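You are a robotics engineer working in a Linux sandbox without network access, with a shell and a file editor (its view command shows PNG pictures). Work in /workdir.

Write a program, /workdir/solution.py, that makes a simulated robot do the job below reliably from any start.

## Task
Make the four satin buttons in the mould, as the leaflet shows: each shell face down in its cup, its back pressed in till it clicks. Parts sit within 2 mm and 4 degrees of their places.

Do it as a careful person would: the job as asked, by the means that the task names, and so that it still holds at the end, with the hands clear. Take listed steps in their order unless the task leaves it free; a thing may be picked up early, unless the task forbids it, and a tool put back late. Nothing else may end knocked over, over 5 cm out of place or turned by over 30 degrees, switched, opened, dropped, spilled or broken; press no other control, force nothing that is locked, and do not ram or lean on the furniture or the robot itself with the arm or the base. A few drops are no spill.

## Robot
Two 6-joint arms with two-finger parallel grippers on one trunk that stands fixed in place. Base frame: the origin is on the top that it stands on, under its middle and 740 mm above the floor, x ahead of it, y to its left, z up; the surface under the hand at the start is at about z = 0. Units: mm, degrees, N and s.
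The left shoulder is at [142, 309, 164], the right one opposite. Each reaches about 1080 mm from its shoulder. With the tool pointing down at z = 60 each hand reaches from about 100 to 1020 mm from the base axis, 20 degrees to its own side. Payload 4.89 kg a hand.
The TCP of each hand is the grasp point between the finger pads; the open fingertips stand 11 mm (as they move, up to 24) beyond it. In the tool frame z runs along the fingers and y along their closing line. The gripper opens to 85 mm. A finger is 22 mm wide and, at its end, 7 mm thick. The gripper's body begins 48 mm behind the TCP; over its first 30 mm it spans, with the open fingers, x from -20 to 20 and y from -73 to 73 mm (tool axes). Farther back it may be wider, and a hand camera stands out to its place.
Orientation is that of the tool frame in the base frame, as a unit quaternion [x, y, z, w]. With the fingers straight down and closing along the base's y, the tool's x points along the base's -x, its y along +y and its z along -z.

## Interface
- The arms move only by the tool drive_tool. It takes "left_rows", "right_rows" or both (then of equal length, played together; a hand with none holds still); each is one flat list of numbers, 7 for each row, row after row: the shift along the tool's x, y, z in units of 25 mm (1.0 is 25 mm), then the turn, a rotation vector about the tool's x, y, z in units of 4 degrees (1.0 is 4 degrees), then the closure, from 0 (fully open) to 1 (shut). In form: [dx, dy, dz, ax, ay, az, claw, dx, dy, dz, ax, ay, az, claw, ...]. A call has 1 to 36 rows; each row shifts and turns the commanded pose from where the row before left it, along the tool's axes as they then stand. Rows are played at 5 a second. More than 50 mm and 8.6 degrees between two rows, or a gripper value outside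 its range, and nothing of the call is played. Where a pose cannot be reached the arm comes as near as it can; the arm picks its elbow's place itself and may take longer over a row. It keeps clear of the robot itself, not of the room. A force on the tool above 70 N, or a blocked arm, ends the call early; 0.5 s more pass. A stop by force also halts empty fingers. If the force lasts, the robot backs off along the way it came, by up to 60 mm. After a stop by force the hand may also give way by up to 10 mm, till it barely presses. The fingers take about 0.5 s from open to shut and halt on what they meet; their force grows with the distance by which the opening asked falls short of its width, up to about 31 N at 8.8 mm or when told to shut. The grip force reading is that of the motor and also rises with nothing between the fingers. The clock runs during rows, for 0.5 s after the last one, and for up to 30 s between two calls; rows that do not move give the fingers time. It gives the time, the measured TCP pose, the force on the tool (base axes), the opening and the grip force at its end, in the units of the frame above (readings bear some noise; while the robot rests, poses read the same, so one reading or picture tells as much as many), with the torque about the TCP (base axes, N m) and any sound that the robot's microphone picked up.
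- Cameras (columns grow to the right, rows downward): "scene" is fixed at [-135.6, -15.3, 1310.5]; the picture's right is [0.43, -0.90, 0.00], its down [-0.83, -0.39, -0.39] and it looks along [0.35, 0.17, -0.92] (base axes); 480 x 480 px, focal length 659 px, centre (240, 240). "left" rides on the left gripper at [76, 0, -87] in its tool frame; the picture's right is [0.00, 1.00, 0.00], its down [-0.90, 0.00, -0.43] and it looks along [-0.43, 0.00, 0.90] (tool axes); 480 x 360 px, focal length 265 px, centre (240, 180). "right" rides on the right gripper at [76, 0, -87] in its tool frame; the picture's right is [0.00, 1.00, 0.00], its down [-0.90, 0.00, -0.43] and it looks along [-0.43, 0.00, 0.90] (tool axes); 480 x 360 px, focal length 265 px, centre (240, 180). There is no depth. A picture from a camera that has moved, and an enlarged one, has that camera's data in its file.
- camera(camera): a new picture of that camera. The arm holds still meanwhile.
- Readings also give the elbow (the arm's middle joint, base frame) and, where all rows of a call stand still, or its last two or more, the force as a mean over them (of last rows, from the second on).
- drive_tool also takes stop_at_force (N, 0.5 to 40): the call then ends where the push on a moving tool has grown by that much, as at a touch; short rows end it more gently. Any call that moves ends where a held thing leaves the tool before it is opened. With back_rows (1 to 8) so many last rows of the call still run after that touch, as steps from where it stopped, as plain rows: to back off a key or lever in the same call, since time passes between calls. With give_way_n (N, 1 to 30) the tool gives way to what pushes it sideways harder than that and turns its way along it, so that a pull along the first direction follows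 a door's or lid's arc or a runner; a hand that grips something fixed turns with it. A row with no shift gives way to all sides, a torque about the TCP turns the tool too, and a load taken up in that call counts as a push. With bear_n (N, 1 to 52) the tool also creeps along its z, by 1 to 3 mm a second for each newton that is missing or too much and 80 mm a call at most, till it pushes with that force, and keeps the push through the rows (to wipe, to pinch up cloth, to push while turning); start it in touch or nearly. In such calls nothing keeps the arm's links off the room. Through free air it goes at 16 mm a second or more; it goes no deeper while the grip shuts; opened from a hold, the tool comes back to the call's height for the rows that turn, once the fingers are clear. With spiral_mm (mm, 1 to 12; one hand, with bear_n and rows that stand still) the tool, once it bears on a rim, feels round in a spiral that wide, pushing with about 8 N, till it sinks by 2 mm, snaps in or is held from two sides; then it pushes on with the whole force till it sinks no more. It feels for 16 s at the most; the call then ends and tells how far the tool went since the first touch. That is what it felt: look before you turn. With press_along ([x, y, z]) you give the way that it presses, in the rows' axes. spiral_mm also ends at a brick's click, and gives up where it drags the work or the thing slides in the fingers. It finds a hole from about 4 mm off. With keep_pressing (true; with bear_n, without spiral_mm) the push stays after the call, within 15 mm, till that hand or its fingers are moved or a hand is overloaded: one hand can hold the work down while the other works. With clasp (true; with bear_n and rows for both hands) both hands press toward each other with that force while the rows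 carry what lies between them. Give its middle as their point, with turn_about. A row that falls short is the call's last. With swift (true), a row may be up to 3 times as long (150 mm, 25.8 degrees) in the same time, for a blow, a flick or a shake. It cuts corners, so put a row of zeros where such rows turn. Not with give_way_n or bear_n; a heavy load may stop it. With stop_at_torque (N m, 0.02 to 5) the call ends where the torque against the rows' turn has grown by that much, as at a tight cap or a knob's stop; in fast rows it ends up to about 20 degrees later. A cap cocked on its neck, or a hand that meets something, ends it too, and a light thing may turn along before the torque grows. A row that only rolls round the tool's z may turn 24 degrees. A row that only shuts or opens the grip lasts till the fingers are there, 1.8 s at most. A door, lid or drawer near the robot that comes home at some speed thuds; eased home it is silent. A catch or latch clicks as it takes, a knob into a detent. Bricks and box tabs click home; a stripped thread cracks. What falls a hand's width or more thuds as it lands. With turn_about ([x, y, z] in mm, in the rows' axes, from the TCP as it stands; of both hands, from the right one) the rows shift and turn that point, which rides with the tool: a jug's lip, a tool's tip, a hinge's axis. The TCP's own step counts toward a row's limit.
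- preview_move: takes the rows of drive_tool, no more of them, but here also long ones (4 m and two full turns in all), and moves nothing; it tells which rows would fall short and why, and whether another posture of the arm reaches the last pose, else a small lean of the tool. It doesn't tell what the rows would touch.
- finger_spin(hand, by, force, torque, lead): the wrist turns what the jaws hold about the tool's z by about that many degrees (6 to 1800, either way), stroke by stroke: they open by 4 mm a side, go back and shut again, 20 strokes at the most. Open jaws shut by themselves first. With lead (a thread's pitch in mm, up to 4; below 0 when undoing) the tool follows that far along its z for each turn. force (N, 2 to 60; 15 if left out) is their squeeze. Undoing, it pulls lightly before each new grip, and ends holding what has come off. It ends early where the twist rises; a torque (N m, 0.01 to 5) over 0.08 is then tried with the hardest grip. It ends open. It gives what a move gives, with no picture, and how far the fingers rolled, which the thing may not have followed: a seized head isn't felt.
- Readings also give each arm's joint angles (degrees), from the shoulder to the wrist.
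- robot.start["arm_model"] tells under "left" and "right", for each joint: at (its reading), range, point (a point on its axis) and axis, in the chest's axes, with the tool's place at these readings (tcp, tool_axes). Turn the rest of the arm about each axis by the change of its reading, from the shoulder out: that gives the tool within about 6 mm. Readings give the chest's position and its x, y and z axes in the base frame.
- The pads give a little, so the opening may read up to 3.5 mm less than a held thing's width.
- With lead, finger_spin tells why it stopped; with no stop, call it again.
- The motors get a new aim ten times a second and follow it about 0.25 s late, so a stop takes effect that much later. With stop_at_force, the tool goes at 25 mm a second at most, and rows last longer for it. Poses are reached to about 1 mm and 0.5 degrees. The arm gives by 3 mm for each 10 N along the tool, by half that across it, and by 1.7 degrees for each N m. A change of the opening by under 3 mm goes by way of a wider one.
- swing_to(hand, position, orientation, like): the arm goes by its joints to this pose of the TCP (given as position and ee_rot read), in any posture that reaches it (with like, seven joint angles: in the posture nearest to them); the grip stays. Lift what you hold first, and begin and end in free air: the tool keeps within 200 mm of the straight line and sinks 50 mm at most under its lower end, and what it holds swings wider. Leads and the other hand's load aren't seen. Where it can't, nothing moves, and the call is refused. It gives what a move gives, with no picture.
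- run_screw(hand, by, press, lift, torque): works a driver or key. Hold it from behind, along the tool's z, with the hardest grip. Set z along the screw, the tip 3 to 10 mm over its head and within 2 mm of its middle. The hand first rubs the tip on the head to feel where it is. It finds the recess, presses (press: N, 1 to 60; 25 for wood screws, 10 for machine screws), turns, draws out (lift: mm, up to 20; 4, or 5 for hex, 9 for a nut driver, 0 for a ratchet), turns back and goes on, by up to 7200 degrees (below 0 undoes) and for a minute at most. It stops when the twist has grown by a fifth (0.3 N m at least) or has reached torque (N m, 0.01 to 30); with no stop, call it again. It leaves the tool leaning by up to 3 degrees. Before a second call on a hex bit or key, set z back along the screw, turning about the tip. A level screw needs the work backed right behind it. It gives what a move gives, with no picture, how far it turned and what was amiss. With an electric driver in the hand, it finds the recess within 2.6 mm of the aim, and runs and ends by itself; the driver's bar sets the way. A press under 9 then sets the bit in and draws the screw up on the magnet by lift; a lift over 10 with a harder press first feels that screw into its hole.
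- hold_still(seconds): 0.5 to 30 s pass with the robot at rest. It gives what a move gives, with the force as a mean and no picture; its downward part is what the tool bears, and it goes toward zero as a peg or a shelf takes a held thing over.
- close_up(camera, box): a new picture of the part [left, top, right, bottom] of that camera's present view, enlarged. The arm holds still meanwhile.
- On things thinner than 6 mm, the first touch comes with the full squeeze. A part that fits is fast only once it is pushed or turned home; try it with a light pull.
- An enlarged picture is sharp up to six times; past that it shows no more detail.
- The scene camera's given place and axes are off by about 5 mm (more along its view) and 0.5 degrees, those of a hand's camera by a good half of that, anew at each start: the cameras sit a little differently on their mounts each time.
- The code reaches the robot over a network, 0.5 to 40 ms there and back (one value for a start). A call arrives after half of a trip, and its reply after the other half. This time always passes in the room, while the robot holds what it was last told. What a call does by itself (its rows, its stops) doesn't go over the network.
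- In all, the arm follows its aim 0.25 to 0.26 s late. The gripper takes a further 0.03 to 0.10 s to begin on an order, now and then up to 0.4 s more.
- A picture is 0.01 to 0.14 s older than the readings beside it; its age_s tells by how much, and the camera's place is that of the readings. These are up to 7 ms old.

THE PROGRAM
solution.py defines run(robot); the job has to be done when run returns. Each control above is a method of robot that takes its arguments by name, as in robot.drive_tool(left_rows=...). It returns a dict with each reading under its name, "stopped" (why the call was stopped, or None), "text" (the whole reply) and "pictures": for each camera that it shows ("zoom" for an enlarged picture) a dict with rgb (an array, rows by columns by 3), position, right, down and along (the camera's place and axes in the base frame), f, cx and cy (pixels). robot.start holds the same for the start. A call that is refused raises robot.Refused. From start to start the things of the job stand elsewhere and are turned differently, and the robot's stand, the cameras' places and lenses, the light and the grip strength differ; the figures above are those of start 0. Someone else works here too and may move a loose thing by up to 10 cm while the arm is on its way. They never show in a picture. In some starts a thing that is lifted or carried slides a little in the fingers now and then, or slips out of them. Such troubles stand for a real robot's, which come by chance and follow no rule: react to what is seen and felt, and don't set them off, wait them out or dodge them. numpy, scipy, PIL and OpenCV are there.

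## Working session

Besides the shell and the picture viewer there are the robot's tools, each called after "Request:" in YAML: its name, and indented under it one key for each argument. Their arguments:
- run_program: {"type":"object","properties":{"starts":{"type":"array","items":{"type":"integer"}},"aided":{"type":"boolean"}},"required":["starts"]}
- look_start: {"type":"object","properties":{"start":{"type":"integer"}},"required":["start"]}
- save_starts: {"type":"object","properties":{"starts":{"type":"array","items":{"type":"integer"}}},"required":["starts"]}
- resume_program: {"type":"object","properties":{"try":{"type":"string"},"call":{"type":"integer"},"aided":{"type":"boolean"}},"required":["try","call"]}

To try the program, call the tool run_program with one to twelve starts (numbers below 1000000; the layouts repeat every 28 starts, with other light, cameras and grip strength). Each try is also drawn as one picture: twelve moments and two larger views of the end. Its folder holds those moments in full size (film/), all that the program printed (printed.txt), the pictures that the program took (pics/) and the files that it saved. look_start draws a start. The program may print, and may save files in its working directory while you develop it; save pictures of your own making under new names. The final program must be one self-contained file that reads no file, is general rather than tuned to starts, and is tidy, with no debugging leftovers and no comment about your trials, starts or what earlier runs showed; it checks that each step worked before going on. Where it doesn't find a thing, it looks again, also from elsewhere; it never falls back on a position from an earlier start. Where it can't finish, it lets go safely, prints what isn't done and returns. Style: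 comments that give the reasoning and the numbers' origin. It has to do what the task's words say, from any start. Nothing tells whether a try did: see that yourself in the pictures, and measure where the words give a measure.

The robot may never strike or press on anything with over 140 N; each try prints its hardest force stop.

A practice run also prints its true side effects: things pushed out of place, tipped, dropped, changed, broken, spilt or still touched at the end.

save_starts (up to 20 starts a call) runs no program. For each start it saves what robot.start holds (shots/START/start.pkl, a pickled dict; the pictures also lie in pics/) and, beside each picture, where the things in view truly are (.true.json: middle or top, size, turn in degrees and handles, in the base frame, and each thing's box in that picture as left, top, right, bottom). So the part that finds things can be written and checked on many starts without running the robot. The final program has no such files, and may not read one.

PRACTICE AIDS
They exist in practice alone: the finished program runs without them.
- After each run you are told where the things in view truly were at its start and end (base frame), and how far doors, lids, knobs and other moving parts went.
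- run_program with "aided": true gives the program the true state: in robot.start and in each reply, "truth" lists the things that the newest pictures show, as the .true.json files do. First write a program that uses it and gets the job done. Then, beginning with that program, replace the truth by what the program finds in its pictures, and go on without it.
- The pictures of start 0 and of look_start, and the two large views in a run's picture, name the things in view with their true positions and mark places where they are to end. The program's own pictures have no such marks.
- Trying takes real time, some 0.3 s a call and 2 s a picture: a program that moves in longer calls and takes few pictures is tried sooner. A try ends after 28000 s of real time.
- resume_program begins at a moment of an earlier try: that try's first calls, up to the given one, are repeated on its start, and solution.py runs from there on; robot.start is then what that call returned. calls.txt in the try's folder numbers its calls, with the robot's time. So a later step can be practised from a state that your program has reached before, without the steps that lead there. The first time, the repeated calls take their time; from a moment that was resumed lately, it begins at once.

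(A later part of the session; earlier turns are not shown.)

```bash
cd /workdir; cat src/a_head.py src/b_view.py src/c_find.py
```

```text
"""Make four satin-covered buttons in the mould, in the order of the leaflet:
two large shells, two small shells, two large backs, two small backs.

Units are mm, degrees and N, in the base frame. A pose is (x, y, z, yaw) of a
hand that points straight down. At yaw 0 it closes along y and its camera is on
the robot's side.
"""

import itertools
from dataclasses import dataclass, field

import cv2
import numpy as np
from scipy import ndimage, optimize
from scipy.spatial.transform import Rotation


# --- The things of the job ---------------------------------------------------
# Heights were felt with the fingertips, profiles measured in close-up pictures.

BOARD_TOP = 16.0
CUP_FLOOR = 18.0
CUP_RIM = 24.0
SHELL_HEIGHT = 11.0
SHELL_LEDGE = 7.0       # a back's disc lies on this ledge inside the shell
BACK_HEIGHT = 14.0
SHANK_RADIUS = 6.0
MOULD_HALF_SIZE = (135.0, 33.0)     # the board with the tabs that screw it down


@dataclass(frozen=True)
class Kind:
    """A round thing, as rings (radius, height over its foot) about its axis."""
    name: str
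    radius: float
    outline: tuple          # the rings that make its silhouette
    inner: tuple = ()       # rings that show inside the silhouette
    width: float = 0.0      # where the fingers take it
    tip_height: float = 0.0     # of the fingertips over its foot, when they do
    seat: float = 0.0       # height of its foot once it is in the mould


def shell_kind(name, radius):
    # It stands only 5 mm proud of its cup. Fingertips 4 mm over its foot hold
    # it well, and it hangs 4 mm deep in the cup when they reach the cup's rim.
    outline = ((radius, 3.0), (radius, 9.8), (radius - 1.0, SHELL_HEIGHT))
    pan = ((radius - 5.2, SHELL_LEDGE),)
    return Kind(name, radius, outline, pan, 2 * radius, 4.0, CUP_FLOOR)


def back_kind(name, radius):
    # Taken by the shank, with the fingertips just clear of the 4 mm disc.
    # The disc's side mirrors the mat, so it is its top rim that shows.
    outline = ((radius - 0.1, 3.3), (SHANK_RADIUS - 0.3, BACK_HEIGHT - 1.0))
    return Kind(name, radius, outline, (), 2 * SHANK_RADIUS, 5.5, CUP_FLOOR + SHELL_LEDGE)


def cup_kind(name, radius):
    return Kind(name, radius, ((radius, 0.5), (radius, 5.7)))


LARGE_SHELL, SMALL_SHELL = shell_kind("large shell", 19.0), shell_kind("small shell", 14.5)
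LARGE_BACK, SMALL_BACK = back_kind("large back", 16.5), back_kind("small back", 12.0)
LARGE_CUP, SMALL_CUP = cup_kind("large cup", 24.5), cup_kind("small cup", 20.0)
SHELL_FOR = {LARGE_CUP: LARGE_SHELL, SMALL_CUP: SMALL_SHELL}
BACK_FOR = {LARGE_CUP: LARGE_BACK, SMALL_CUP: SMALL_BACK}
SHELLS, BACKS = tuple(SHELL_FOR.values()), tuple(BACK_FOR.values())


@dataclass(eq=False)
class Thing:
    kind: Kind
    foot: np.ndarray        # middle of its underside
    holds: list = field(default_factory=list)   # for a cup: the kinds now in it


class Stuck(Exception):
    """A step that could not be done."""


def unit(degrees):
    angle = np.radians(degrees)
    return np.stack([np.cos(angle), np.sin(angle)], -1)


def bearing(vector):
    return np.degrees(np.arctan2(vector[..., 1], vector[..., 0]))


def distance(a, b):
    """Distance as seen from above."""
    return float(np.hypot(a[0] - b[0], a[1] - b[1]))


# --- Measuring in pictures ---------------------------------------------------

def fingertips(opening):
    """How far the fingertips stand beyond the TCP; felt on the table."""
    return float(np.interp(opening, [0, 13, 30, 38, 47, 60, 85],
                           [23.9, 24.3, 23.7, 22.8, 21.5, 19.0, 10.9]))


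class View:
    """A picture from a hand's camera. `gripper` is the TCP, the tool's axes and
    the opening at that moment. `mount` is the camera's place from the TCP and
    the error of its given axes (mm and degrees, both in those axes)."""

    def __init__(self, picture, gripper, mount):
        self.picture, self.gripper = picture, gripper
        axes = np.column_stack([picture["right"], picture["down"], picture["along"]])
        self.origin = gripper[0] + axes @ mount[:3]
        self.axes = axes @ Rotation.from_rotvec(mount[3:], degrees=True).as_matrix()
        self.centre = np.array([picture["cx"], picture["cy"]])
        self.size = np.array(picture["rgb"].shape[1::-1])

    def pixels(self, points):
        local = (points - self.origin) @ self.axes
        return self.centre + self.picture["f"] * local[..., :2] / np.maximum(local[..., 2:], 1.0)

    def on_plane(self, pixels, z):
        rays = ((pixels - self.centre) / self.picture["f"]) @ self.axes[:, :2].T + self.axes[:, 2]
        return self.origin + rays * (z - self.origin[2]) / rays[..., 2:]

    def mm_per_pixel(self, point):
        return float(np.linalg.norm(point - self.origin)) / self.picture["f"]

    def shows(self, points):
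        """Which points lie in the picture and not behind the fingers."""
        pixels = self.pixels(points)
        shown = np.all((pixels > 1) & (pixels < self.size - 1), axis=-1)
        tcp, axes, opening = self.gripper
        eye, points = (self.origin - tcp) @ axes, (points - tcp) @ axes
        # Follow each ray through slices of the fingers, from their tips back.
        # The pad is 22 by 7 mm; farther back the links spread to both sides.
        for back in (-1, 2, 5, 8, 12, 16, 20, 25, 30, 36, 43, 50, 58):
            share = (fingertips(opening) - back - eye[2]) / np.maximum(points[..., 2] - eye[2], 1.0)
            x, y = (np.abs(eye[k] + share * (points[..., k] - eye[k])) for k in (0, 1))
            shown &= ~((share < 1) & (x < 13 + np.clip(back - 30, 0, 8))
                       & (y > opening / 2 - 1.5 - max(back - 43, 0))
                       & (y < opening / 2 + 10 + 0.7 * max(back - 8, 0)))
        return shown

    def colours(self, blur):
        """Log colours as (lightness, red - green, blue - green). In log terms
        a shadow or the exposure changes the first of them alone."""
        rgb = cv2.GaussianBlur(self.picture["rgb"].astype(np.float32), (0, 0), blur)
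        red, green, blue = np.moveaxis(np.log(rgb + 10.0), -1, 0)
        return np.dstack([(red + green + blue) / 3, red - green, blue - green])

    def sample(self, image, points):
        # Pixel (0, 0) covers the square from 0 to 1, hence the half.
        pixels = (self.pixels(points) - 0.5).astype(np.float32)
        grid = pixels.reshape(-1, pixels.shape[-2], 2)
        values = cv2.remap(image, grid, None, cv2.INTER_LINEAR, borderMode=cv2.BORDER_REPLICATE)
        return values.reshape(points.shape[:-1] + (-1,))


SPOKES = np.pad(unit(np.arange(0.0, 360.0, 5.0)), ((0, 0), (0, 1)))
UP = np.array([0.0, 0.0, 1.0])
# Hue counts more than lightness, so that a thing's edge wins over that of its shadow.
HUE_WEIGHTS = np.float32([1.0, 3.0, 3.0])


def edge_points(view, kind, foot):
    """Where a thing's edges lie, from its foot, and their outward directions."""
    radii, heights = np.array(kind.outline).T
    # Along each spoke the silhouette belongs to the ring that looks farthest out.
    reach = (SPOKES @ (foot - view.origin))[:, None] + radii
    ring = np.argmax(reach / (view.origin[2] - foot[2] - heights), axis=1)
    points = [SPOKES * radii[ring, None] + UP * heights[ring, None]]
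    points += [SPOKES * radius + UP * height for radius, height in kind.inner]
    return np.vstack(points), np.tile(SPOKES, (len(points), 1))


def edge_strength(view, colours, points, outward, half_step):
    """Colour change across the points."""
    change = (view.sample(colours, points + half_step * outward)
              - view.sample(colours, points - half_step * outward))
    return np.linalg.norm(change * HUE_WEIGHTS, axis=-1)


def fit(view, kind, guess, search):
    """Find a thing of known shape and height within `search` mm of a guess.

    Returns its foot, and the share of its edge points at which the picture
    bears it out.
    """
    pixel = view.mm_per_pixel(guess)
    colours = view.colours(max(0.6, 0.15 / pixel))
    points, outward = edge_points(view, kind, guess)
    seen = view.shows(guess + points)
    if seen.sum() < 8:
        return guess, 0.0
    points, outward = points[seen], outward[seen]

    # Roughly: the shift at which most points meet an edge, however strong.
    half_step = max(0.45, pixel)
    steps = np.arange(-search, search + 0.01, half_step)
    shifts = np.stack(np.meshgrid(steps, steps, [0.0]), -1).reshape(-1, 3)
    strength = edge_strength(view, colours, guess + shifts[:, None] + points, outward, half_step)
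    foot = guess + shifts[np.argmax(np.mean(strength / (strength + 0.2), axis=1))]

    # Finely: least squares on the sharpest change along each spoke. The thing may
    # look a little too large or small; that must not pull its middle to one side.
    half_step = max(0.2, 0.7 * pixel)
    offsets = np.linspace(-4, 4, 33) * half_step
    effects = np.column_stack([outward[:, :2], np.ones(len(outward))])
    for _ in range(2):
        lines = foot + points + offsets[:, None, None] * outward
        strength = edge_strength(view, colours, lines, outward, half_step)
        misses, sharp = offsets[strength.argmax(axis=0)], strength.max(axis=0) > 0.06
        change = np.zeros(3)
        for width in (4, 3, 2, 1.5, 1, 1, 1):
            rest = (misses - effects @ change) / half_step
            weighted = effects.T * sharp / (1 + (rest / width) ** 2) ** 2
            change = np.linalg.solve(weighted @ effects + np.diag([0.05, 0.05, 3.0]), weighted @ misses)
        foot = foot + np.append(change[:2], 0.0)
    return foot, float(np.mean(sharp & (np.abs(rest) < 1.5)))


# --- Finding things ----------------------------------------------------------

CELL = 2.0      # about one pixel of a picture from the survey height
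# The work area as a grid: from the robot to past the leaflet, between the arms' bases and a little more.
GRID = np.stack(np.meshgrid(np.arange(0, 640, CELL), np.arange(-340, 640, CELL), [0.0]), -1)[:, :, 0]
GREY_FROM_MAT = np.array([0.15, 0.04])  # paper and bare metal are this much redder and bluer than the mat


def grey_of(views):
    """The hue that grey has for this camera in this light. Most of the work area is bare mat."""
    points = GRID[::5, ::5]
    hues = [view.sample(view.colours(1.0), points)[view.shows(points)][:, 1:] for view in views]
    return np.median(np.vstack(hues), axis=0) + GREY_FROM_MAT


def find_cups(views, grey):
    """Four blue discs in a row, the two large ones first; or nothing."""
    discs = []
    points = GRID + (CUP_RIM - 3) * UP
    for view in views:
        hue = view.sample(view.colours(0.7), points)[..., 1:] - grey
        shown = view.shows(points)
        labels, count = ndimage.label(ndimage.binary_fill_holes(hue[..., 1] - hue[..., 0] > 0.35) | ~shown)
        for label in range(1, count + 1):
            patch = points[labels == label]
            middle, radius = patch.mean(axis=0), CELL * np.sqrt(len(patch) / np.pi)
            is_round = np.linalg.norm(patch - middle, axis=1).max() < radius + 5
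            if is_round and 17 < radius < 29 and all(distance(middle, other) > 20 for other, _ in discs):
                discs.append((middle, radius))
    for row in itertools.permutations(discs, 4):
        middles, radii = map(np.array, zip(*row))
        gaps = np.linalg.norm(np.diff(middles, axis=0), axis=1)
        straight = gaps.sum() - distance(middles[0], middles[-1]) < 2
        if straight and np.all((gaps > 45) & (gaps < 80)) and radii[:2].min() > radii[2:].max():
            return [Thing(kind, np.append(middle[:2], BOARD_TOP))
                    for kind, middle in zip((LARGE_CUP, LARGE_CUP, SMALL_CUP, SMALL_CUP), middles)]
    return []


@dataclass
class Leaflet:
    """An A3 card that leans back from its front edge onto a stand."""
    front: np.ndarray       # middle of the front edge
    heading: float          # direction in which it leans
    HALF_WIDTH, DEPTH, TOP_BACK, HEIGHT = 210.0, 195.0, 135.0, 265.0

    def gap(self, points):
        line = points[..., :2] - self.front
        back, aside = line @ unit(self.heading), np.abs(line @ unit(self.heading + 90)) - self.HALF_WIDTH
        slope = np.arctan2(self.HEIGHT, self.TOP_BACK)
        before = points[..., 2] * np.cos(slope) - back * np.sin(slope)
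        around = np.maximum.reduce([before, back - self.DEPTH, points[..., 2] - self.HEIGHT])
        both = (around > 0) & (aside > 0)
        return np.where(both, np.hypot(around, aside), np.maximum(around, aside))

    def hides(self, view, point):
        return self.gap(np.linspace(view.origin, point, 100)).min() < 3

    @classmethod
    def border(cls, places, inset):
        """Points along the card's front and sides, so far inside its edges,
        for each place (x and y of the front edge's middle, heading)."""
        side = cls.HALF_WIDTH - inset
        aside, up = np.array([(a, inset) for a in np.linspace(-side, side, 14)]
                             + [(a, b) for a in (-side, side) for b in np.linspace(25, 150, 5)]).T
        up = up / np.hypot(cls.TOP_BACK, cls.HEIGHT)
        level = (places[:, None, :2] + aside[:, None] * unit(places[:, None, 2] + 90)
                 + cls.TOP_BACK * up[:, None] * unit(places[:, None, 2]))
        return np.dstack([level, np.broadcast_to(cls.HEIGHT * up, level.shape[:2])])


def find_leaflet(views, grey):
    """The place at which the card's outline has paper inside it and none outside."""
    papers = []
    for view in views:
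        pixels = np.stack(np.meshgrid(*map(np.arange, view.size)), -1) + 0.5
        paper = np.linalg.norm(view.colours(1.0)[..., 1:] - grey, axis=-1) < 0.07
        paper = np.where(view.shows(view.on_plane(pixels, 0.0)), paper, np.nan).astype(np.float32)
        papers.append(np.pad(paper[1:-1, 1:-1], 1, constant_values=np.nan))

    def best(middle, spread, step, inset):
        axes = [np.arange(m - s, m + s + 0.01, d) for m, s, d in zip(middle, spread, step)]
        places = np.stack(np.meshgrid(*axes), -1).reshape(-1, 3)
        inside, outside = Leaflet.border(places, inset), Leaflet.border(places, -inset)
        contrast = np.array([(view.sample(paper, inside) - view.sample(paper, outside))[..., 0]
                             for view, paper in zip(views, papers)])
        score = (np.nansum(contrast, axis=0) / np.maximum(np.isfinite(contrast).sum(axis=0), 1)).mean(axis=1)
        return places[score.argmax()], score.max()

    place, score = best((460, 120, 0), (160, 400, 36), (10, 20, 4), 12.0)
    place, _ = best(place, (14, 24, 4), (2, 3, 1), 4.0)
    return Leaflet(place[:2], place[2]) if score > 0.4 else None


def round_spots(view, grey, least):
    """Places where a patch of a part's size and hue lies by itself, the best
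    first. A part in plain view scores about 0.9."""
    points = GRID + 5 * UP
    red, blue = np.moveaxis(view.sample(view.colours(0.7), points)[..., 1:] - grey, -1, 0)
    # Black, metal and ivory pass; the mat, the wood, the cups and yellow card don't.
    plain = ((np.abs(red) < 0.1) & (blue > -0.3) & (blue < 0.15)).astype(np.float32)
    spread = CELL * np.hypot(*np.mgrid[-14:15, -14:15])
    score = 0.0
    for part in SHELLS + BACKS:
        disc, ring = spread < part.radius - 1, np.abs(spread - part.radius - 5) < 2
        score = np.maximum(score, cv2.filter2D(plain, -1, disc / disc.sum() - ring / ring.sum()))
    score = ndimage.gaussian_filter(score, 1.0)
    peaks = (score == ndimage.maximum_filter(score, 13)) & (score > least)
    spots = GRID[peaks][np.argsort(-score[peaks])]
    return [spot for spot in spots if view.shows(spot + 22 * SPOKES).mean() > 0.9]


def identify(view, guess, search):
    """The part that lies near a guess, or None."""
    # Largest first: the rings inside a part can pass for a smaller one.
    for kind in sorted(SHELLS + BACKS, key=lambda kind: -kind.radius):
        foot, share = fit(view, kind, guess, search)
        if share > 0.65:
            return Thing(kind, foot)
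    return None


def calibrate(views, cups, given):
    """The camera's true mount and the cups' places, such that all views agree.
    Views from opposite sides and from two heights tell the two apart."""
    mount, feet = given, np.array([cup.foot for cup in cups])
    usual = np.array([3.0, 3.0, 3.0, 0.3, 0.3, 0.3])    # the mount's error as the manual gives it
    rim = (CUP_RIM - BOARD_TOP) * UP
    for search in (10.0, 3.0):
        sightings = []
        for view in views:
            view = View(view.picture, view.gripper, mount)
            for index, cup in enumerate(cups):
                foot, share = fit(view, cup.kind, feet[index], search)
                if share > 0.6 and view.shows(foot + cup.kind.radius * SPOKES).mean() > 0.7:
                    sightings.append((view, index, view.pixels(foot + rim)))
        if len(sightings) < 10:
            return None

        def misses(unknown):
            places = unknown[6:].reshape(-1, 2)
            seen = [View(view.picture, view.gripper, unknown[:6]).on_plane(pixel, CUP_RIM)[:2] - places[index]
                    for view, index, pixel in sightings]
            return np.concatenate(seen + [0.2 * (unknown[:6] - given) / usual])

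        result = optimize.least_squares(misses, np.append(mount, feet[:, :2]), loss="soft_l1", f_scale=0.3)
        mount, feet[:, :2] = result.x[:6], result.x[6:].reshape(-1, 2)
    scatter = np.sqrt(np.mean(result.fun[:-6] ** 2))
    dbg("calibrated", len(sightings), round(scatter, 2), mount.round(2), feet[:, :2].round(1).tolist())
    return (mount, feet) if scatter < 0.5 else None
```

```bash
cd /workdir; cat src/d_plan.py src/e_hand.py
```

```text
# --- Keeping clear -----------------------------------------------------------

TRAVEL_Z = 76.0     # a carried part then passes 7 mm or more over a finished button
HIGH_Z = 400.0      # over all that stands on the tables; the leaflets reach 300
WRIST_RANGE = 168.0     # the last joint stops at 175 degrees
SIDE = {"left": 1.0, "right": -1.0}


def closure_for(opening):
    """The closure that gives this opening; read off the gripper."""
    return float(np.interp(opening, [0, 13.3, 21.3, 29.9, 38.2, 47.2, 60.2, 85],
                           [1.0, 0.85, 0.75, 0.65, 0.55, 0.45, 0.3, 0.0]))


def tool_axes(yaw):
    cos, sin = unit(yaw)
    return np.array([[-cos, -sin, 0.0], [-sin, cos, 0.0], [0.0, 0.0, -1.0]])


def to_segment(points, a, b):
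    a, line = np.asarray(a, float), np.subtract(b, a)
    share = np.clip((points - a) @ line / (line @ line), 0, 1)
    return np.linalg.norm(points - a - share[..., None] * line, axis=-1)


def to_box(points, middle, heading, half_size):
    along = unit(heading)
    local = points - middle
    local = np.stack([local[..., :2] @ along, local[..., :2] @ [-along[1], along[0]], local[..., 2]], -1)
    outside = np.abs(local) - half_size
    return np.linalg.norm(np.maximum(outside, 0), axis=-1) + np.minimum(outside.max(axis=-1), 0)


class Arm:
    """An arm as a chain of balls, with its lengths taken from the arm model."""

    def __init__(self, name, model, chest):
        base, shoulder, _, elbow, wrist_1, wrist_2, wrist_3 = np.array(model["point"]) + chest
        across = np.array(model["axis"][1])

        def in_plane(line):
            return float(np.linalg.norm(line - (line @ across) * across))

        self.side, self.base = SIDE[name], base
        self.forearm_out = abs((wrist_1 - base) @ across)
        self.hand_out = abs((wrist_3 - base) @ across)
        self.upper, self.fore = in_plane(elbow - shoulder), in_plane(wrist_1 - elbow)
        self.hand_ahead = distance(wrist_3, wrist_2)
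        self.wrist_height = wrist_2[2] - chest[2] - model["tcp"][2]

    def heading(self, places):
        """Where the arm points when its hand is at these places."""
        line = places[..., :2] - self.base[:2]
        reach = np.maximum(np.linalg.norm(line, axis=-1), self.hand_out)
        return bearing(line) + self.side * np.degrees(np.arcsin(self.hand_out / reach))

    def balls(self, poses, opening):
        """Middles and radii of the balls at each pose, and whether it is in reach."""
        heading = self.heading(poses)
        ahead = np.pad(unit(heading), ((0, 0), (0, 1)))
        inward = np.pad(unit(heading - 90 * self.side), ((0, 0), (0, 1)))
        wrist_3 = poses[:, :3] + self.wrist_height * UP
        wrist_2 = wrist_3 - self.hand_ahead * ahead
        wrist_1 = wrist_2 - (self.hand_out - self.forearm_out) * inward
        root = self.base + self.forearm_out * inward
        out, rise = np.sum((wrist_1 - root) * ahead, axis=1), wrist_1[:, 2] - root[:, 2]
        span = np.hypot(out, rise)
        fold = (self.upper ** 2 + span ** 2 - self.fore ** 2) / (2 * self.upper * span)
        lift = np.arctan2(rise, out) + np.arccos(np.clip(fold, -1, 1))
        elbow = root + self.upper * (np.cos(lift)[:, None] * ahead + np.sin(lift)[:, None] * UP)
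        # At its limit of 164 degrees the elbow leaves a span of 120 mm.
        in_reach = ((out > 0) & (span > 135) & (span < self.upper + self.fore - 15)
                    & (np.abs(poses[:, 3] - heading) < WRIST_RANGE))

        # The links' and housings' radii are measured in pictures of the robot.
        links = [(wrist_1, elbow, 45, 6), (wrist_1 - 20 * inward, wrist_2, 44, 4),
                 (wrist_2 - 20 * ahead, wrist_3, 44, 3), (wrist_3 + 20 * UP, poses[:, :3] + 95 * UP, 44, 4)]
        middles = [a + share * (b - a) for a, b, _, count in links for share in np.linspace(0, 1, count)]
        radii = [radius for _, _, radius, count in links for _ in range(count)]

        # Camera, knuckles, pads and fingertips, as x, y, z in the tool frame and radius.
        half, tip = opening / 2, fingertips(opening)
        gripper = [(76, 0, -95, 28), (50, 0, -115, 25)]
        for y in (-1, 1):
            gripper += [(0, y * 52, -65, 23), (0, y * (half + 20), -32, 20), (0, y * (half + 7), tip - 24, 13),
                        (-6, y * (half + 4), tip - 6, 6), (6, y * (half + 4), tip - 6, 6)]
        x_axis = np.pad(-unit(poses[:, 3]), ((0, 0), (0, 1)))
        y_axis = np.pad(unit(poses[:, 3] + 90), ((0, 0), (0, 1)))
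        middles += [poses[:, :3] + x * x_axis + y * y_axis - z * UP for x, y, z, _ in gripper]
        radii += [ball[3] for ball in gripper]
        return np.stack(middles, 1), np.array(radii, float), in_reach


class Table:
    """What stands where, and which ways are clear."""

    def __init__(self, arms):
        self.arms = arms
        self.leaflet = None
        self.cups = []
        self.parts = []

    def mould(self):
        """The middle of the mould and the direction of its row of cups."""
        first, last = self.cups[0].foot, self.cups[-1].foot
        return (first + last)[:2] / 2, float(bearing(first - last))

    def clearance(self, arm, poses, opening, but=None):
        """Room to spare at each pose, beyond a margin: 10 mm from the leaflet,
        which tips easily, 20 mm from the arms' bases and 2 mm from the low things."""
        points, radii, in_reach = arm.balls(poses, opening)
        # The mast between the arms: its foot, its bracket and its leaning pole. These
        # shapes are generous: preview_move objects only from 35 mm inside them.
        mast = np.minimum.reduce([to_segment(points, (0, 0, 0), (0, 0, 45)) - 48,
                                  to_box(points, (-5, 0, 90), 0, (87, 27, 12)),
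                                  to_segment(points, (6, 0, 100), (-190, 0, 800)) - 18])
        gaps = [radii + 0.3 * (mast - radii + 30)]
        gaps += [to_segment(points, other.base * (1, 1, 0), other.base + 15 * UP) - 88
                 for other in self.arms.values()]
        if self.leaflet:
            gaps.append(self.leaflet.gap(points) - 10)
        if self.cups:
            middle, heading = self.mould()
            gaps.append(to_box(points, (*middle, 0), heading, (*MOULD_HALF_SIZE, BOARD_TOP)) - 2)
        for part in self.parts:
            if part is not but:
                aside = np.linalg.norm(points[..., :2] - part.foot[:2], axis=-1) - part.kind.radius
                gaps.append(np.maximum(aside, points[..., 2] - part.foot[2] - BACK_HEIGHT) - 2)
        return np.where(in_reach, (np.minimum.reduce(gaps) - radii).min(axis=1), -np.inf)

    def way_clearance(self, arm, poses, opening, but=None):
        legs = [np.linspace(a, b, 2 + int(np.abs(b - a).max() / 12)) for a, b in zip(poses, poses[1:])]
        return float(self.clearance(arm, np.vstack(legs), opening, but).min())

    def route(self, arm, start, goal, opening):
        """Waypoints to the goal: straight on if that is clear, else round by
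        the nearest place from which it is, and turning the hand there."""
        ends = self.clearance(arm, np.array([start, goal]), opening).min()
        enough = min(ends, 8.0) - 2.0
        if self.way_clearance(arm, [start, goal], opening) >= enough:
            return [goal]
        places = [start[:2], goal[:2]] + [(x, y) for x in range(150, 401, 50) for y in range(-200, 501, 50)]
        height = max(start[2], goal[2])
        for place in sorted(places, key=lambda place: distance(place, start) + distance(place, goal)):
            way = [np.array([*place, height, start[3]]), np.array([*place, height, goal[3]]), goal]
            if self.way_clearance(arm, [start] + way, opening) >= enough:
                return way
        return None


# --- One hand ----------------------------------------------------------------

ROW_MM, ROW_DEGREES, ROWS_A_CALL = 45.0, 8.0, 36    # just within drive_tool's limits
OPEN = 85.0


class Hand:
    """An arm with its gripper and camera. It always points straight down."""

    def __init__(self, robot, name):
        self.robot, self.name, self.reading = robot, name, robot.start
        self.arm = Arm(name, robot.start["arm_model"][name], np.array(robot.start["chest position"]))
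        self.opening = OPEN         # as asked; `width` is what the fingers read
        picture = robot.start["pictures"][name]
        place = [(picture["position"] - self.position) @ picture[key] for key in ("right", "down", "along")]
        self.mount, self.calibrated = np.append(place, np.zeros(3)), False
        self.grey = None
        self.heard = ""
        # The robot adds each row to the pose it was last told, so that pose is tracked.
        self.aim = np.zeros(4)
        self.aim = self.pose
        self.first_axes = self.axes

    @property
    def position(self):
        return np.array(self.reading[self.name + "_position"])

    @property
    def axes(self):
        return Rotation.from_quat(self.reading[self.name + "_ee_rot"]).as_matrix()

    @property
    def pose(self):
        turned = bearing(-self.axes[:, 0]) - self.aim[3]
        return np.append(self.position, self.aim[3] + (turned + 180) % 360 - 180)

    @property
    def width(self):
        return self.reading[self.name + "_grip_width"]

    @property
    def push(self):
        """How hard the hand presses down."""
        return self.reading[self.name + "_wrist_force"][2]

    def rows(self, start, goal, row_mm=ROW_MM, row_degrees=ROW_DEGREES):
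        span = goal - start
        count = 1 + int(max(np.linalg.norm(span[:3]) / row_mm, abs(span[3]) / row_degrees))
        step = span / count
        return [[*step[:3] @ tool_axes(start[3] + k * step[3]) / 25, 0.0, 0.0, -step[3] / 4,
                 closure_for(self.opening)] for k in range(count)]

    def as_argument(self, rows):
        return {self.name + "_rows": [float(value) for row in rows for value in row]}

    def move(self, *way, row_mm=ROW_MM, **stops):
        """Go through these poses. False if the robot ended the move early."""
        poses = np.array([self.aim, *way], float)
        rows = [row for a, b in zip(poses, poses[1:]) for row in self.rows(a, b, row_mm)]
        # The arm follows late and a picture is up to 0.14 s old: let it come to rest.
        rows += [[0.0] * 6 + [closure_for(self.opening)]] * 2
        # A stop can leave the hand leaning; less than a degree is the arm's own play.
        lean = Rotation.from_matrix(self.axes.T @ tool_axes(self.pose[3])).as_rotvec(degrees=True)[:2]
        if np.linalg.norm(lean) > 1.0:
            rows[0][3:5] = np.clip(lean, -2, 2) / 4
        for first in range(0, len(rows), ROWS_A_CALL):
            self.reading = self.robot.drive_tool(**self.as_argument(rows[first:first + ROWS_A_CALL]), **stops)
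            self.heard += " ".join(line for line in self.reading["text"].splitlines() if "heard" in line)
            if self.reading["stopped"]:
                self.aim = self.pose
                return False
        self.aim = poses[-1]
        return True

    def can_follow(self, *way):
        poses = np.array([self.aim, *way], float)
        rows = [row for a, b in zip(poses, poses[1:]) for row in self.rows(a, b, 300.0, 60.0)]
        return "fall short" not in self.robot.preview_move(**self.as_argument(rows))["text"]

    def set_opening(self, opening):
        self.opening = opening
        self.move(self.aim)

    def settle(self, place, within):
        """Bring the TCP to a place as the readings have it. A move ends up to
        a few mm off, and the joints' play swallows a part of each correction."""
        for gain in (1.0, 0.7, 0.7, 0.7, 0.6, 0.6, 0.5, 0.5, 0.5, 0.5):
            miss = place - self.position
            if np.hypot(*miss[:2]) < within and abs(miss[2]) < 1.0:
                break
            if not self.move(self.aim + gain * np.append(miss, 0.0), row_mm=10.0):
                return False
        return True

    def view(self, picture):
        return View(picture, (self.position, self.axes, self.width), self.mount)

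    def look(self):
        return self.view(self.robot.camera(camera=self.name)["pictures"][self.name])

    def outlook(self):
        """The geometry of the camera's present view, without a new picture."""
        first = self.robot.start["pictures"][self.name]
        turn = self.axes @ self.first_axes.T
        return self.view({**first, **{key: turn @ first[key] for key in ("right", "down", "along")}})

    def look_at(self, point, radius):
        """A close-up of so many mm round a point; six times is the sharpest."""
        view = self.outlook()
        half = np.clip(radius / view.mm_per_pixel(point), 30, 179) * np.array([4 / 3, 1])
        middle = np.clip(view.pixels(point), half, view.size - half)
        box = [int(value) for value in np.concatenate([middle - half, middle + half])]
        return self.view(self.robot.close_up(camera=self.name, box=box)["pictures"]["zoom"])
```

```bash
cd /workdir; cat src/f_job.py dev/debug.py dev/common.py
```

```text
# --- The job -----------------------------------------------------------------

MIDDLE = np.array([290.0, 100.0])       # of the work area
SURVEY_Z = 340.0                        # the camera then takes in 350 mm of the table's width
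PARKING = {"left": 150.0, "right": -10.0}   # bearings from their bases that leave the other arm all the room it needs


class Job:
    def __init__(self, robot):
        self.hands = [Hand(robot, name) for name in ("right", "left")]
        self.table = Table({hand.name: hand.arm for hand in self.hands})
        self.hand = None
        self.held = None

    # Moving about. One hand works at a time, while the other is parked.

    def swing(self, hand, place, yaw):
        """Go round the arm's base to a place, over everything."""
        base = hand.arm.base[:2]
        ends = [(np.linalg.norm(at - base), bearing(at - base), turn)
                for at, turn in ((hand.aim[:2], hand.aim[3]), (place, yaw))]
        way = [(*base + reach * unit(angle), HIGH_Z, turn) for reach, angle, turn in np.linspace(*ends, 9)]
        if not hand.move(*way):
            raise Stuck(f"the {hand.name} arm was stopped on its way")

    def park(self, hand):
        self.swing(hand, hand.arm.base[:2] + 480 * unit(PARKING[hand.name]), PARKING[hand.name])

    def use(self, hand):
        if hand is not self.hand:
            if self.hand:
                self.go(*MIDDLE, HIGH_Z, self.hand.arm.heading(MIDDLE))
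                self.park(self.hand)
            self.swing(hand, MIDDLE, hand.arm.heading(MIDDLE))
            self.hand = hand
        if self.table.cups and not hand.calibrated:
            self.calibrate()

    def way_to(self, goal):
        hand = self.hand
        way = self.table.route(hand.arm, hand.aim, np.array(goal, float), hand.opening)
        return way if way and hand.can_follow(*way) else None

    def go(self, *goal):
        way = self.way_to(goal)
        if not way:
            raise Stuck(f"no clear way to {np.round(goal)}")
        if not self.hand.move(*way):
            dbg("STOPPED", self.hand.reading["stopped"], self.hand.pose.round(1), self.hand.width)
            raise Stuck(f"the arm was stopped on its way to {np.round(goal)}")

    def rise(self):
        self.hand.move((*self.hand.aim[:2], max(self.hand.aim[2], TRAVEL_Z), self.hand.aim[3]), row_mm=15.0)

    def stances(self, hands, foot, z, opening, but=None):
        """Hands and yaws for working at a place, the roomiest first."""
        options = []
        for hand in hands:
            for yaw in hand.arm.heading(foot) + np.arange(-150, 151, 15):
                poses = np.array([(*foot[:2], height, yaw) for height in (z, TRAVEL_Z)])
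                room = self.table.way_clearance(hand.arm, poses, opening, but)
                # More than 12 mm to spare isn't worth a turn, nor a little more a change of hands.
                effort = abs(yaw - hand.aim[3]) / 100 if hand is self.hand else 8.0
                if room > 0:
                    options.append((effort - min(room, 12.0), hand, yaw, room))
        return [option[1:] for option in sorted(options, key=lambda option: option[0])]

    # Looking.

    def survey_poses(self):
        """The hand looks along the table; of each picture only the part in front of the fingers counts."""
        side = self.hand.arm.side
        return [(MIDDLE[0], MIDDLE[1] + side * y, SURVEY_Z, -90 * side) for y in (234, -6, -246)]

    def survey(self):
        hand, table, views = self.hand, self.table, []
        for pose in self.survey_poses():
            self.go(*pose)
            views.append(hand.look())
        hand.grey = grey_of(views)
        table.cups, table.leaflet = find_cups(views, hand.grey), find_leaflet(views, hand.grey)
        dbg("leaflet", table.leaflet)
        if not table.cups or not table.leaflet:
            raise Stuck("the mould or the leaflet was not found")

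    def calibrate(self):
        hand, views = self.hand, []
        middle, heading = self.table.mould()
        ahead = hand.arm.heading(middle)
        across = ahead + (heading - ahead) % 180 - 90
        for yaw in (across, across - 180 * np.sign(across - ahead)):
            for z in (200.0, TRAVEL_Z):
                # With the fingers just past the row, the camera has all four cups.
                self.go(*middle + 25 * unit(yaw), z, yaw)
                views.append(hand.look())
        found = calibrate(views, self.table.cups, hand.mount)
        if not found:
            raise Stuck("the cups could not be measured")
        hand.mount, hand.calibrated, hand.grey = found[0], True, grey_of(views)
        for cup, foot in zip(self.table.cups, found[1]):
            cup.foot = foot

    def missing(self):
        """The kinds of part that are neither in the mould nor known to lie somewhere."""
        wanted = [kinds[cup.kind] for cup in self.table.cups for kinds in (SHELL_FOR, BACK_FOR)
                  if kinds[cup.kind] not in cup.holds]
        for part in self.table.parts:
            if part.kind in wanted:
                wanted.remove(part.kind)
        return wanted

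    def search(self, poses):
        hand, table = self.hand, self.table
        for pose in poses:
            if not self.missing():
                break
            self.go(*pose)
            view = hand.look()
            for spot in round_spots(view, hand.grey, 0.6):
                ray = view.on_plane(view.pixels(spot), CUP_RIM)
                known = (any(distance(spot, part.foot) < 15 for part in table.parts)
                         or any(distance(ray, cup.foot) < 12 for cup in table.cups))
                if self.missing() and not known and not table.leaflet.hides(view, spot):
                    part = identify(hand.look_at(spot + 5 * UP, 35), spot, 6.0)
                    dbg("spot", spot[:2], part and (part.kind.name, part.foot.round(1)))
                    if part and part.kind in self.missing():
                        table.parts.append(part)

    # Handling.

    def pick(self, part):
        kind = part.kind
        opening = kind.width + 14
        grip_z = part.foot[2] + kind.tip_height + fingertips(kind.width)
        for hand, yaw, room in self.stances(self.hands, part.foot, grip_z, opening, part):
            self.use(hand)
            hand.opening = opening
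            if self.way_to((*part.foot[:2], TRAVEL_Z, yaw)):
                break
        else:
            raise Stuck(f"a {kind.name} is out of reach")
        dbg("pick", kind.name, part.foot.round(1), hand.name, round(yaw), "room", round(room))
        self.go(*part.foot[:2], TRAVEL_Z, yaw)
        for z in (grip_z + 17, None):
            seen = identify(hand.look_at(part.foot + 5 * UP, 35), part.foot, 6.0)
            dbg(" seen", seen and (seen.kind.name, seen.foot.round(1)), truth(hand, part.foot))
            if not seen or seen.kind is not kind:
                self.table.parts.remove(part)
                self.rise()
                return False
            part.foot = seen.foot
            if z:
                hand.move((*part.foot[:2], z, yaw), row_mm=10.0)
        hand.settle(np.append(part.foot[:2], grip_z + 17), 0.8)
        if not hand.move(hand.aim - (0, 0, hand.position[2] - grip_z, 0), row_mm=5.0, stop_at_force=4.0):
            dbg("STOPPED in descent", hand.reading["stopped"], hand.pose)
        hand.settle(np.append(part.foot[:2], grip_z), 1.0)
        hand.set_opening(0.0)
        self.table.parts.remove(part)
        self.hold = (np.append(hand.position[:2], 0) - hand.position) @ hand.axes
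        self.measure_hold(kind)
        self.held = kind
        self.rise()
        dbg(" lifted", hand.width, hand.reading["stopped"])
        return True

    def measure_hold(self, kind):
        hand = self.hand
        guess = hand.position + hand.axes @ self.hold
        foot, share = fit(hand.look_at(guess + 7 * UP, 30), kind, guess, 4.0)
        self.hold = (foot - hand.position) @ hand.axes
        dbg(" hold", self.hold.round(2), round(share, 2), "w", hand.width, "foot", foot.round(1), truth(hand, foot))

    def place(self, cup):
        hand, kind = self.hand, self.held
        seat_z = kind.seat + self.hold[2]
        for _, yaw, room in self.stances([hand], cup.foot, seat_z, kind.width + 8):
            if self.way_to((*cup.foot[:2], TRAVEL_Z, yaw)):
                break
        else:
            raise Stuck("a cup is out of reach")
        self.go(*cup.foot[:2], TRAVEL_Z, yaw)
        hand.move((*cup.foot[:2], seat_z + 12, yaw), row_mm=8.0)
        self.measure_hold(kind)
        hand.settle(np.append(cup.foot[:2], kind.seat + 11) - hand.axes @ self.hold, 0.5)
        hand.heard = ""
        hand.move(hand.aim - (0, 0, 15, 0), row_mm=2.0, stop_at_force=4.0)
        foot = hand.position + hand.axes @ self.hold
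        dbg(" down", (foot - (*cup.foot[:2], kind.seat)).round(1), hand.heard, hand.push, (hand.reading["stopped"] or "")[:60])
        if kind in BACKS and "snap" not in hand.heard:
            hand.move(hand.aim - (0, 0, 14, 0), row_mm=1.0, stop_at_force=25.0)
            foot = hand.position + hand.axes @ self.hold
            dbg(" pressed", (foot - (*cup.foot[:2], kind.seat)).round(1), hand.heard, hand.push, (hand.reading["stopped"] or "")[:60])
        hand.set_opening(kind.width + 8)
        self.held = None
        self.rise()
        guess = np.append(cup.foot[:2], kind.seat)
        foot, share = fit(hand.look_at(guess + 7 * UP, 35), kind, guess, 4.0)
        dbg(" placed", (foot - guess).round(2), round(share, 2), truth(hand, foot))
        cup.holds.append(kind)

    def work(self):
        right, left = self.hands
        for hand in self.hands:
            hand.move((*hand.aim[:2], HIGH_Z, hand.aim[3]))
        self.park(left)
        self.use(right)
        self.survey()
        self.calibrate()
        self.search(self.survey_poses())
        for kinds in (SHELL_FOR, BACK_FOR):
            for cup in self.table.cups:
                kind = kinds[cup.kind]
                for _ in range(4):
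                    if kind in self.missing():
                        self.hand.opening = OPEN
                        self.search(self.survey_poses())
                    parts = [part for part in self.table.parts if part.kind is kind]
                    if not parts:
                        raise Stuck(f"no {kind.name} was found")
                    try:
                        if self.pick(parts[0]):
                            self.place(cup)
                            break
                    except Stuck as trouble:
                        dbg("TROUBLE", trouble, truth(self.hand, self.hand.position, 200))
                        self.hand.set_opening(OPEN)
                        self.hand.look()
                        dbg(truth(self.hand, self.hand.position, 200))
        self.go(*MIDDLE, 250.0, self.hand.arm.heading(MIDDLE))
        self.hand.look()


def run(robot):
    job = Job(robot)
    try:
        job.work()
    except Stuck as trouble:
        print("Not done:", trouble)


LAST = {}


def dbg(*a):
    with open("log.txt", "a") as f:
        print(f"[{LAST.get('n', 0)}]", *a, file=f)


def truth(hand, foot, within=25):
    return [(t["name"][:5] + t["name"][-6:], t["centre"], t.get("tilt")) for t in LAST.get("truth") or []
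            if "centre" in t and "button" in t["name"] and distance(t["centre"], foot) < within]


class Spy:
    def __init__(self, robot):
        self.robot, self.start, self.Refused = robot, robot.start, robot.Refused

    def __getattr__(self, name):
        def call(**k):
            reply = getattr(self.robot, name)(**k)
            LAST["n"] = LAST.get("n", 0) + 1
            if reply.get("pictures"):
                LAST["truth"], LAST["fresh"] = reply.get("truth"), True
            with open("moves.txt", "a") as f:
                side = "left" if "left_rows" in k else "right"
                extra = [l[:160] for l in reply["text"].splitlines() if not l.startswith(("left", "right", "chest", "time_s"))]
                print(LAST["n"], name, len(k.get(side + "_rows", [])) // 7, *[reply.get(side + q) for q in ("_position", "_wrist_force", "_grip_width", "_grasp_force")], reply.get("time_s"), extra, file=f)
            return reply
        return call


plain_view = Hand.view


def spy_view(self, picture):
    view = plain_view(self, picture)
    if LAST.get("fresh"):
        LAST["fresh"] = False
        import pickle
        with open("views.pkl", "ab") as f:
            pickle.dump((LAST["n"], self.name, view.gripper, self.mount, self.grey, LAST.get("truth"),
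                         {k: v for k, v in picture.items() if k != "rgb"},
                         cv2.imencode(".jpg", picture["rgb"], [cv2.IMWRITE_JPEG_QUALITY, 97, cv2.IMWRITE_JPEG_SAMPLING_FACTOR, cv2.IMWRITE_JPEG_SAMPLING_FACTOR_444])[1]), f)
    return view


Hand.view = spy_view
plain_run = run


def run(robot):
    plain_run(Spy(robot))
import sys,glob,json,pickle,os,re
sys.path.insert(0,'/workdir/dev'); sys.path.insert(0,'/workdir')
import numpy as np
from vis import load
def truth(s):
    out={}
    for t in (s%28,s%28+28):
        for f in glob.glob(f'/workdir/shots/{t}/pics/*.true.json'):
            for e in json.load(open(f))['things']:
                if 'centre' in e: out[(e['name'],tuple(e['centre']))]=e
    return list(out.values())
def leaflet_truth(s):
    return [e for e in truth(s) if e['name']=='leaflet' and abs(e['centre'][1])<400 and e['size'][2]<280][0]
KN={'large satin button shell':'large shell','small satin button shell':'small shell','large button back':'large back','small button back':'small back'}
def parts_truth(s):
    return [(KN[e['name']],np.array(e['centre'][:2])) for e in truth(s) if e['name'] in KN]
import importlib, cv2
def core(parts='abcde'):
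    src=''.join(open(f).read() for p in parts for f in sorted(glob.glob(f'/workdir/src/{p}_*.py')))
    open('/workdir/dev/core.py','w').write(src)
    import core as C
    return C
def mkview(C,f,width=85.,mount=np.zeros(6)):
    p=load(f) if isinstance(f,str) else f
    A=np.column_stack([p['right'],p['down'],p['along']])
    N=np.column_stack([[0,1,0],[-.9027,0,-.4302],[-.4302,0,.9027]])
    R=A@N.T
    return C.View(p,(p['position']-R@[76,0,-86.5],R,width),mount)
def shots(run):
    """call number (as in log.txt) -> picture file"""
    d=glob.glob(f'/workdir/runs/{run}*')[0]
    ns=[int(l.split()[0]) for l in open(d+'/moves.txt') if l.split()[1] in ('camera','close_up')]
    fs=[f for f in sorted(glob.glob(d+'/pics/*.png'),key=lambda f:int(os.path.basename(f).split('_')[0])) if not os.path.basename(f).startswith('000')]
    return dict(zip(ns,fs))
def overlay(C,v,kind,foot,s=1,text=''):
    im=cv2.resize(v.picture['rgb'],None,fx=s,fy=s,interpolation=cv2.INTER_CUBIC)
    if kind is not None:
        pts,_=C.edge_points(v,kind,foot); pts=pts[v.shows(foot+pts)]
        for u,w in v.pixels(foot+pts): cv2.circle(im,(int(u*16*s-8),int(w*16*s-8)),14,(255,0,0),-1,cv2.LINE_AA,4)
    cv2.putText(im,text,(3,14),0,0.5,(255,255,0),1,cv2.LINE_AA)
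    return im
def tile(ims,cols=3,out='/workdir/view/s.png',scale=1):
    from PIL import Image
    ims=[cv2.resize(i,(int(480*scale),int(360*scale)),interpolation=cv2.INTER_AREA) for i in ims]
    ims=ims+[np.zeros_like(ims[0])]*(-len(ims)%cols)
    Image.fromarray(np.vstack([np.hstack(ims[i:i+cols]) for i in range(0,len(ims),cols)])).save(out)

def views(C,run):
    """call number -> View (with .truth, .grey, .hand)"""
    out={}
    with open(glob.glob(f'/workdir/runs/{run}*')[0]+'/views.pkl','rb') as f:
        while True:
            try: n,name,gr,mount,grey,tr,pic,jpg=pickle.load(f)
            except EOFError: return out
            v=C.View({**pic,'rgb':cv2.imdecode(jpg,cv2.IMREAD_COLOR)},gr,mount); v.truth=tr; v.grey=grey; v.hand=name; v.mount=mount; out[n]=v
def sub(path,*pairs):
    path='/workdir/'+path
    s=open(path).read()
    for a,b in pairs:
        assert a in s,(path,a)
        s=s.replace(a,b)
    open(path,'w').write(s)
def events(run):
    d=glob.glob(f'/workdir/runs/{run}*')[0]
    return [(int(m[1]),m[2],l) for l in open(d+'/log.txt') for m in [re.match(r'\[(\d+)\]\s+(\S+)',l)] if m]
```

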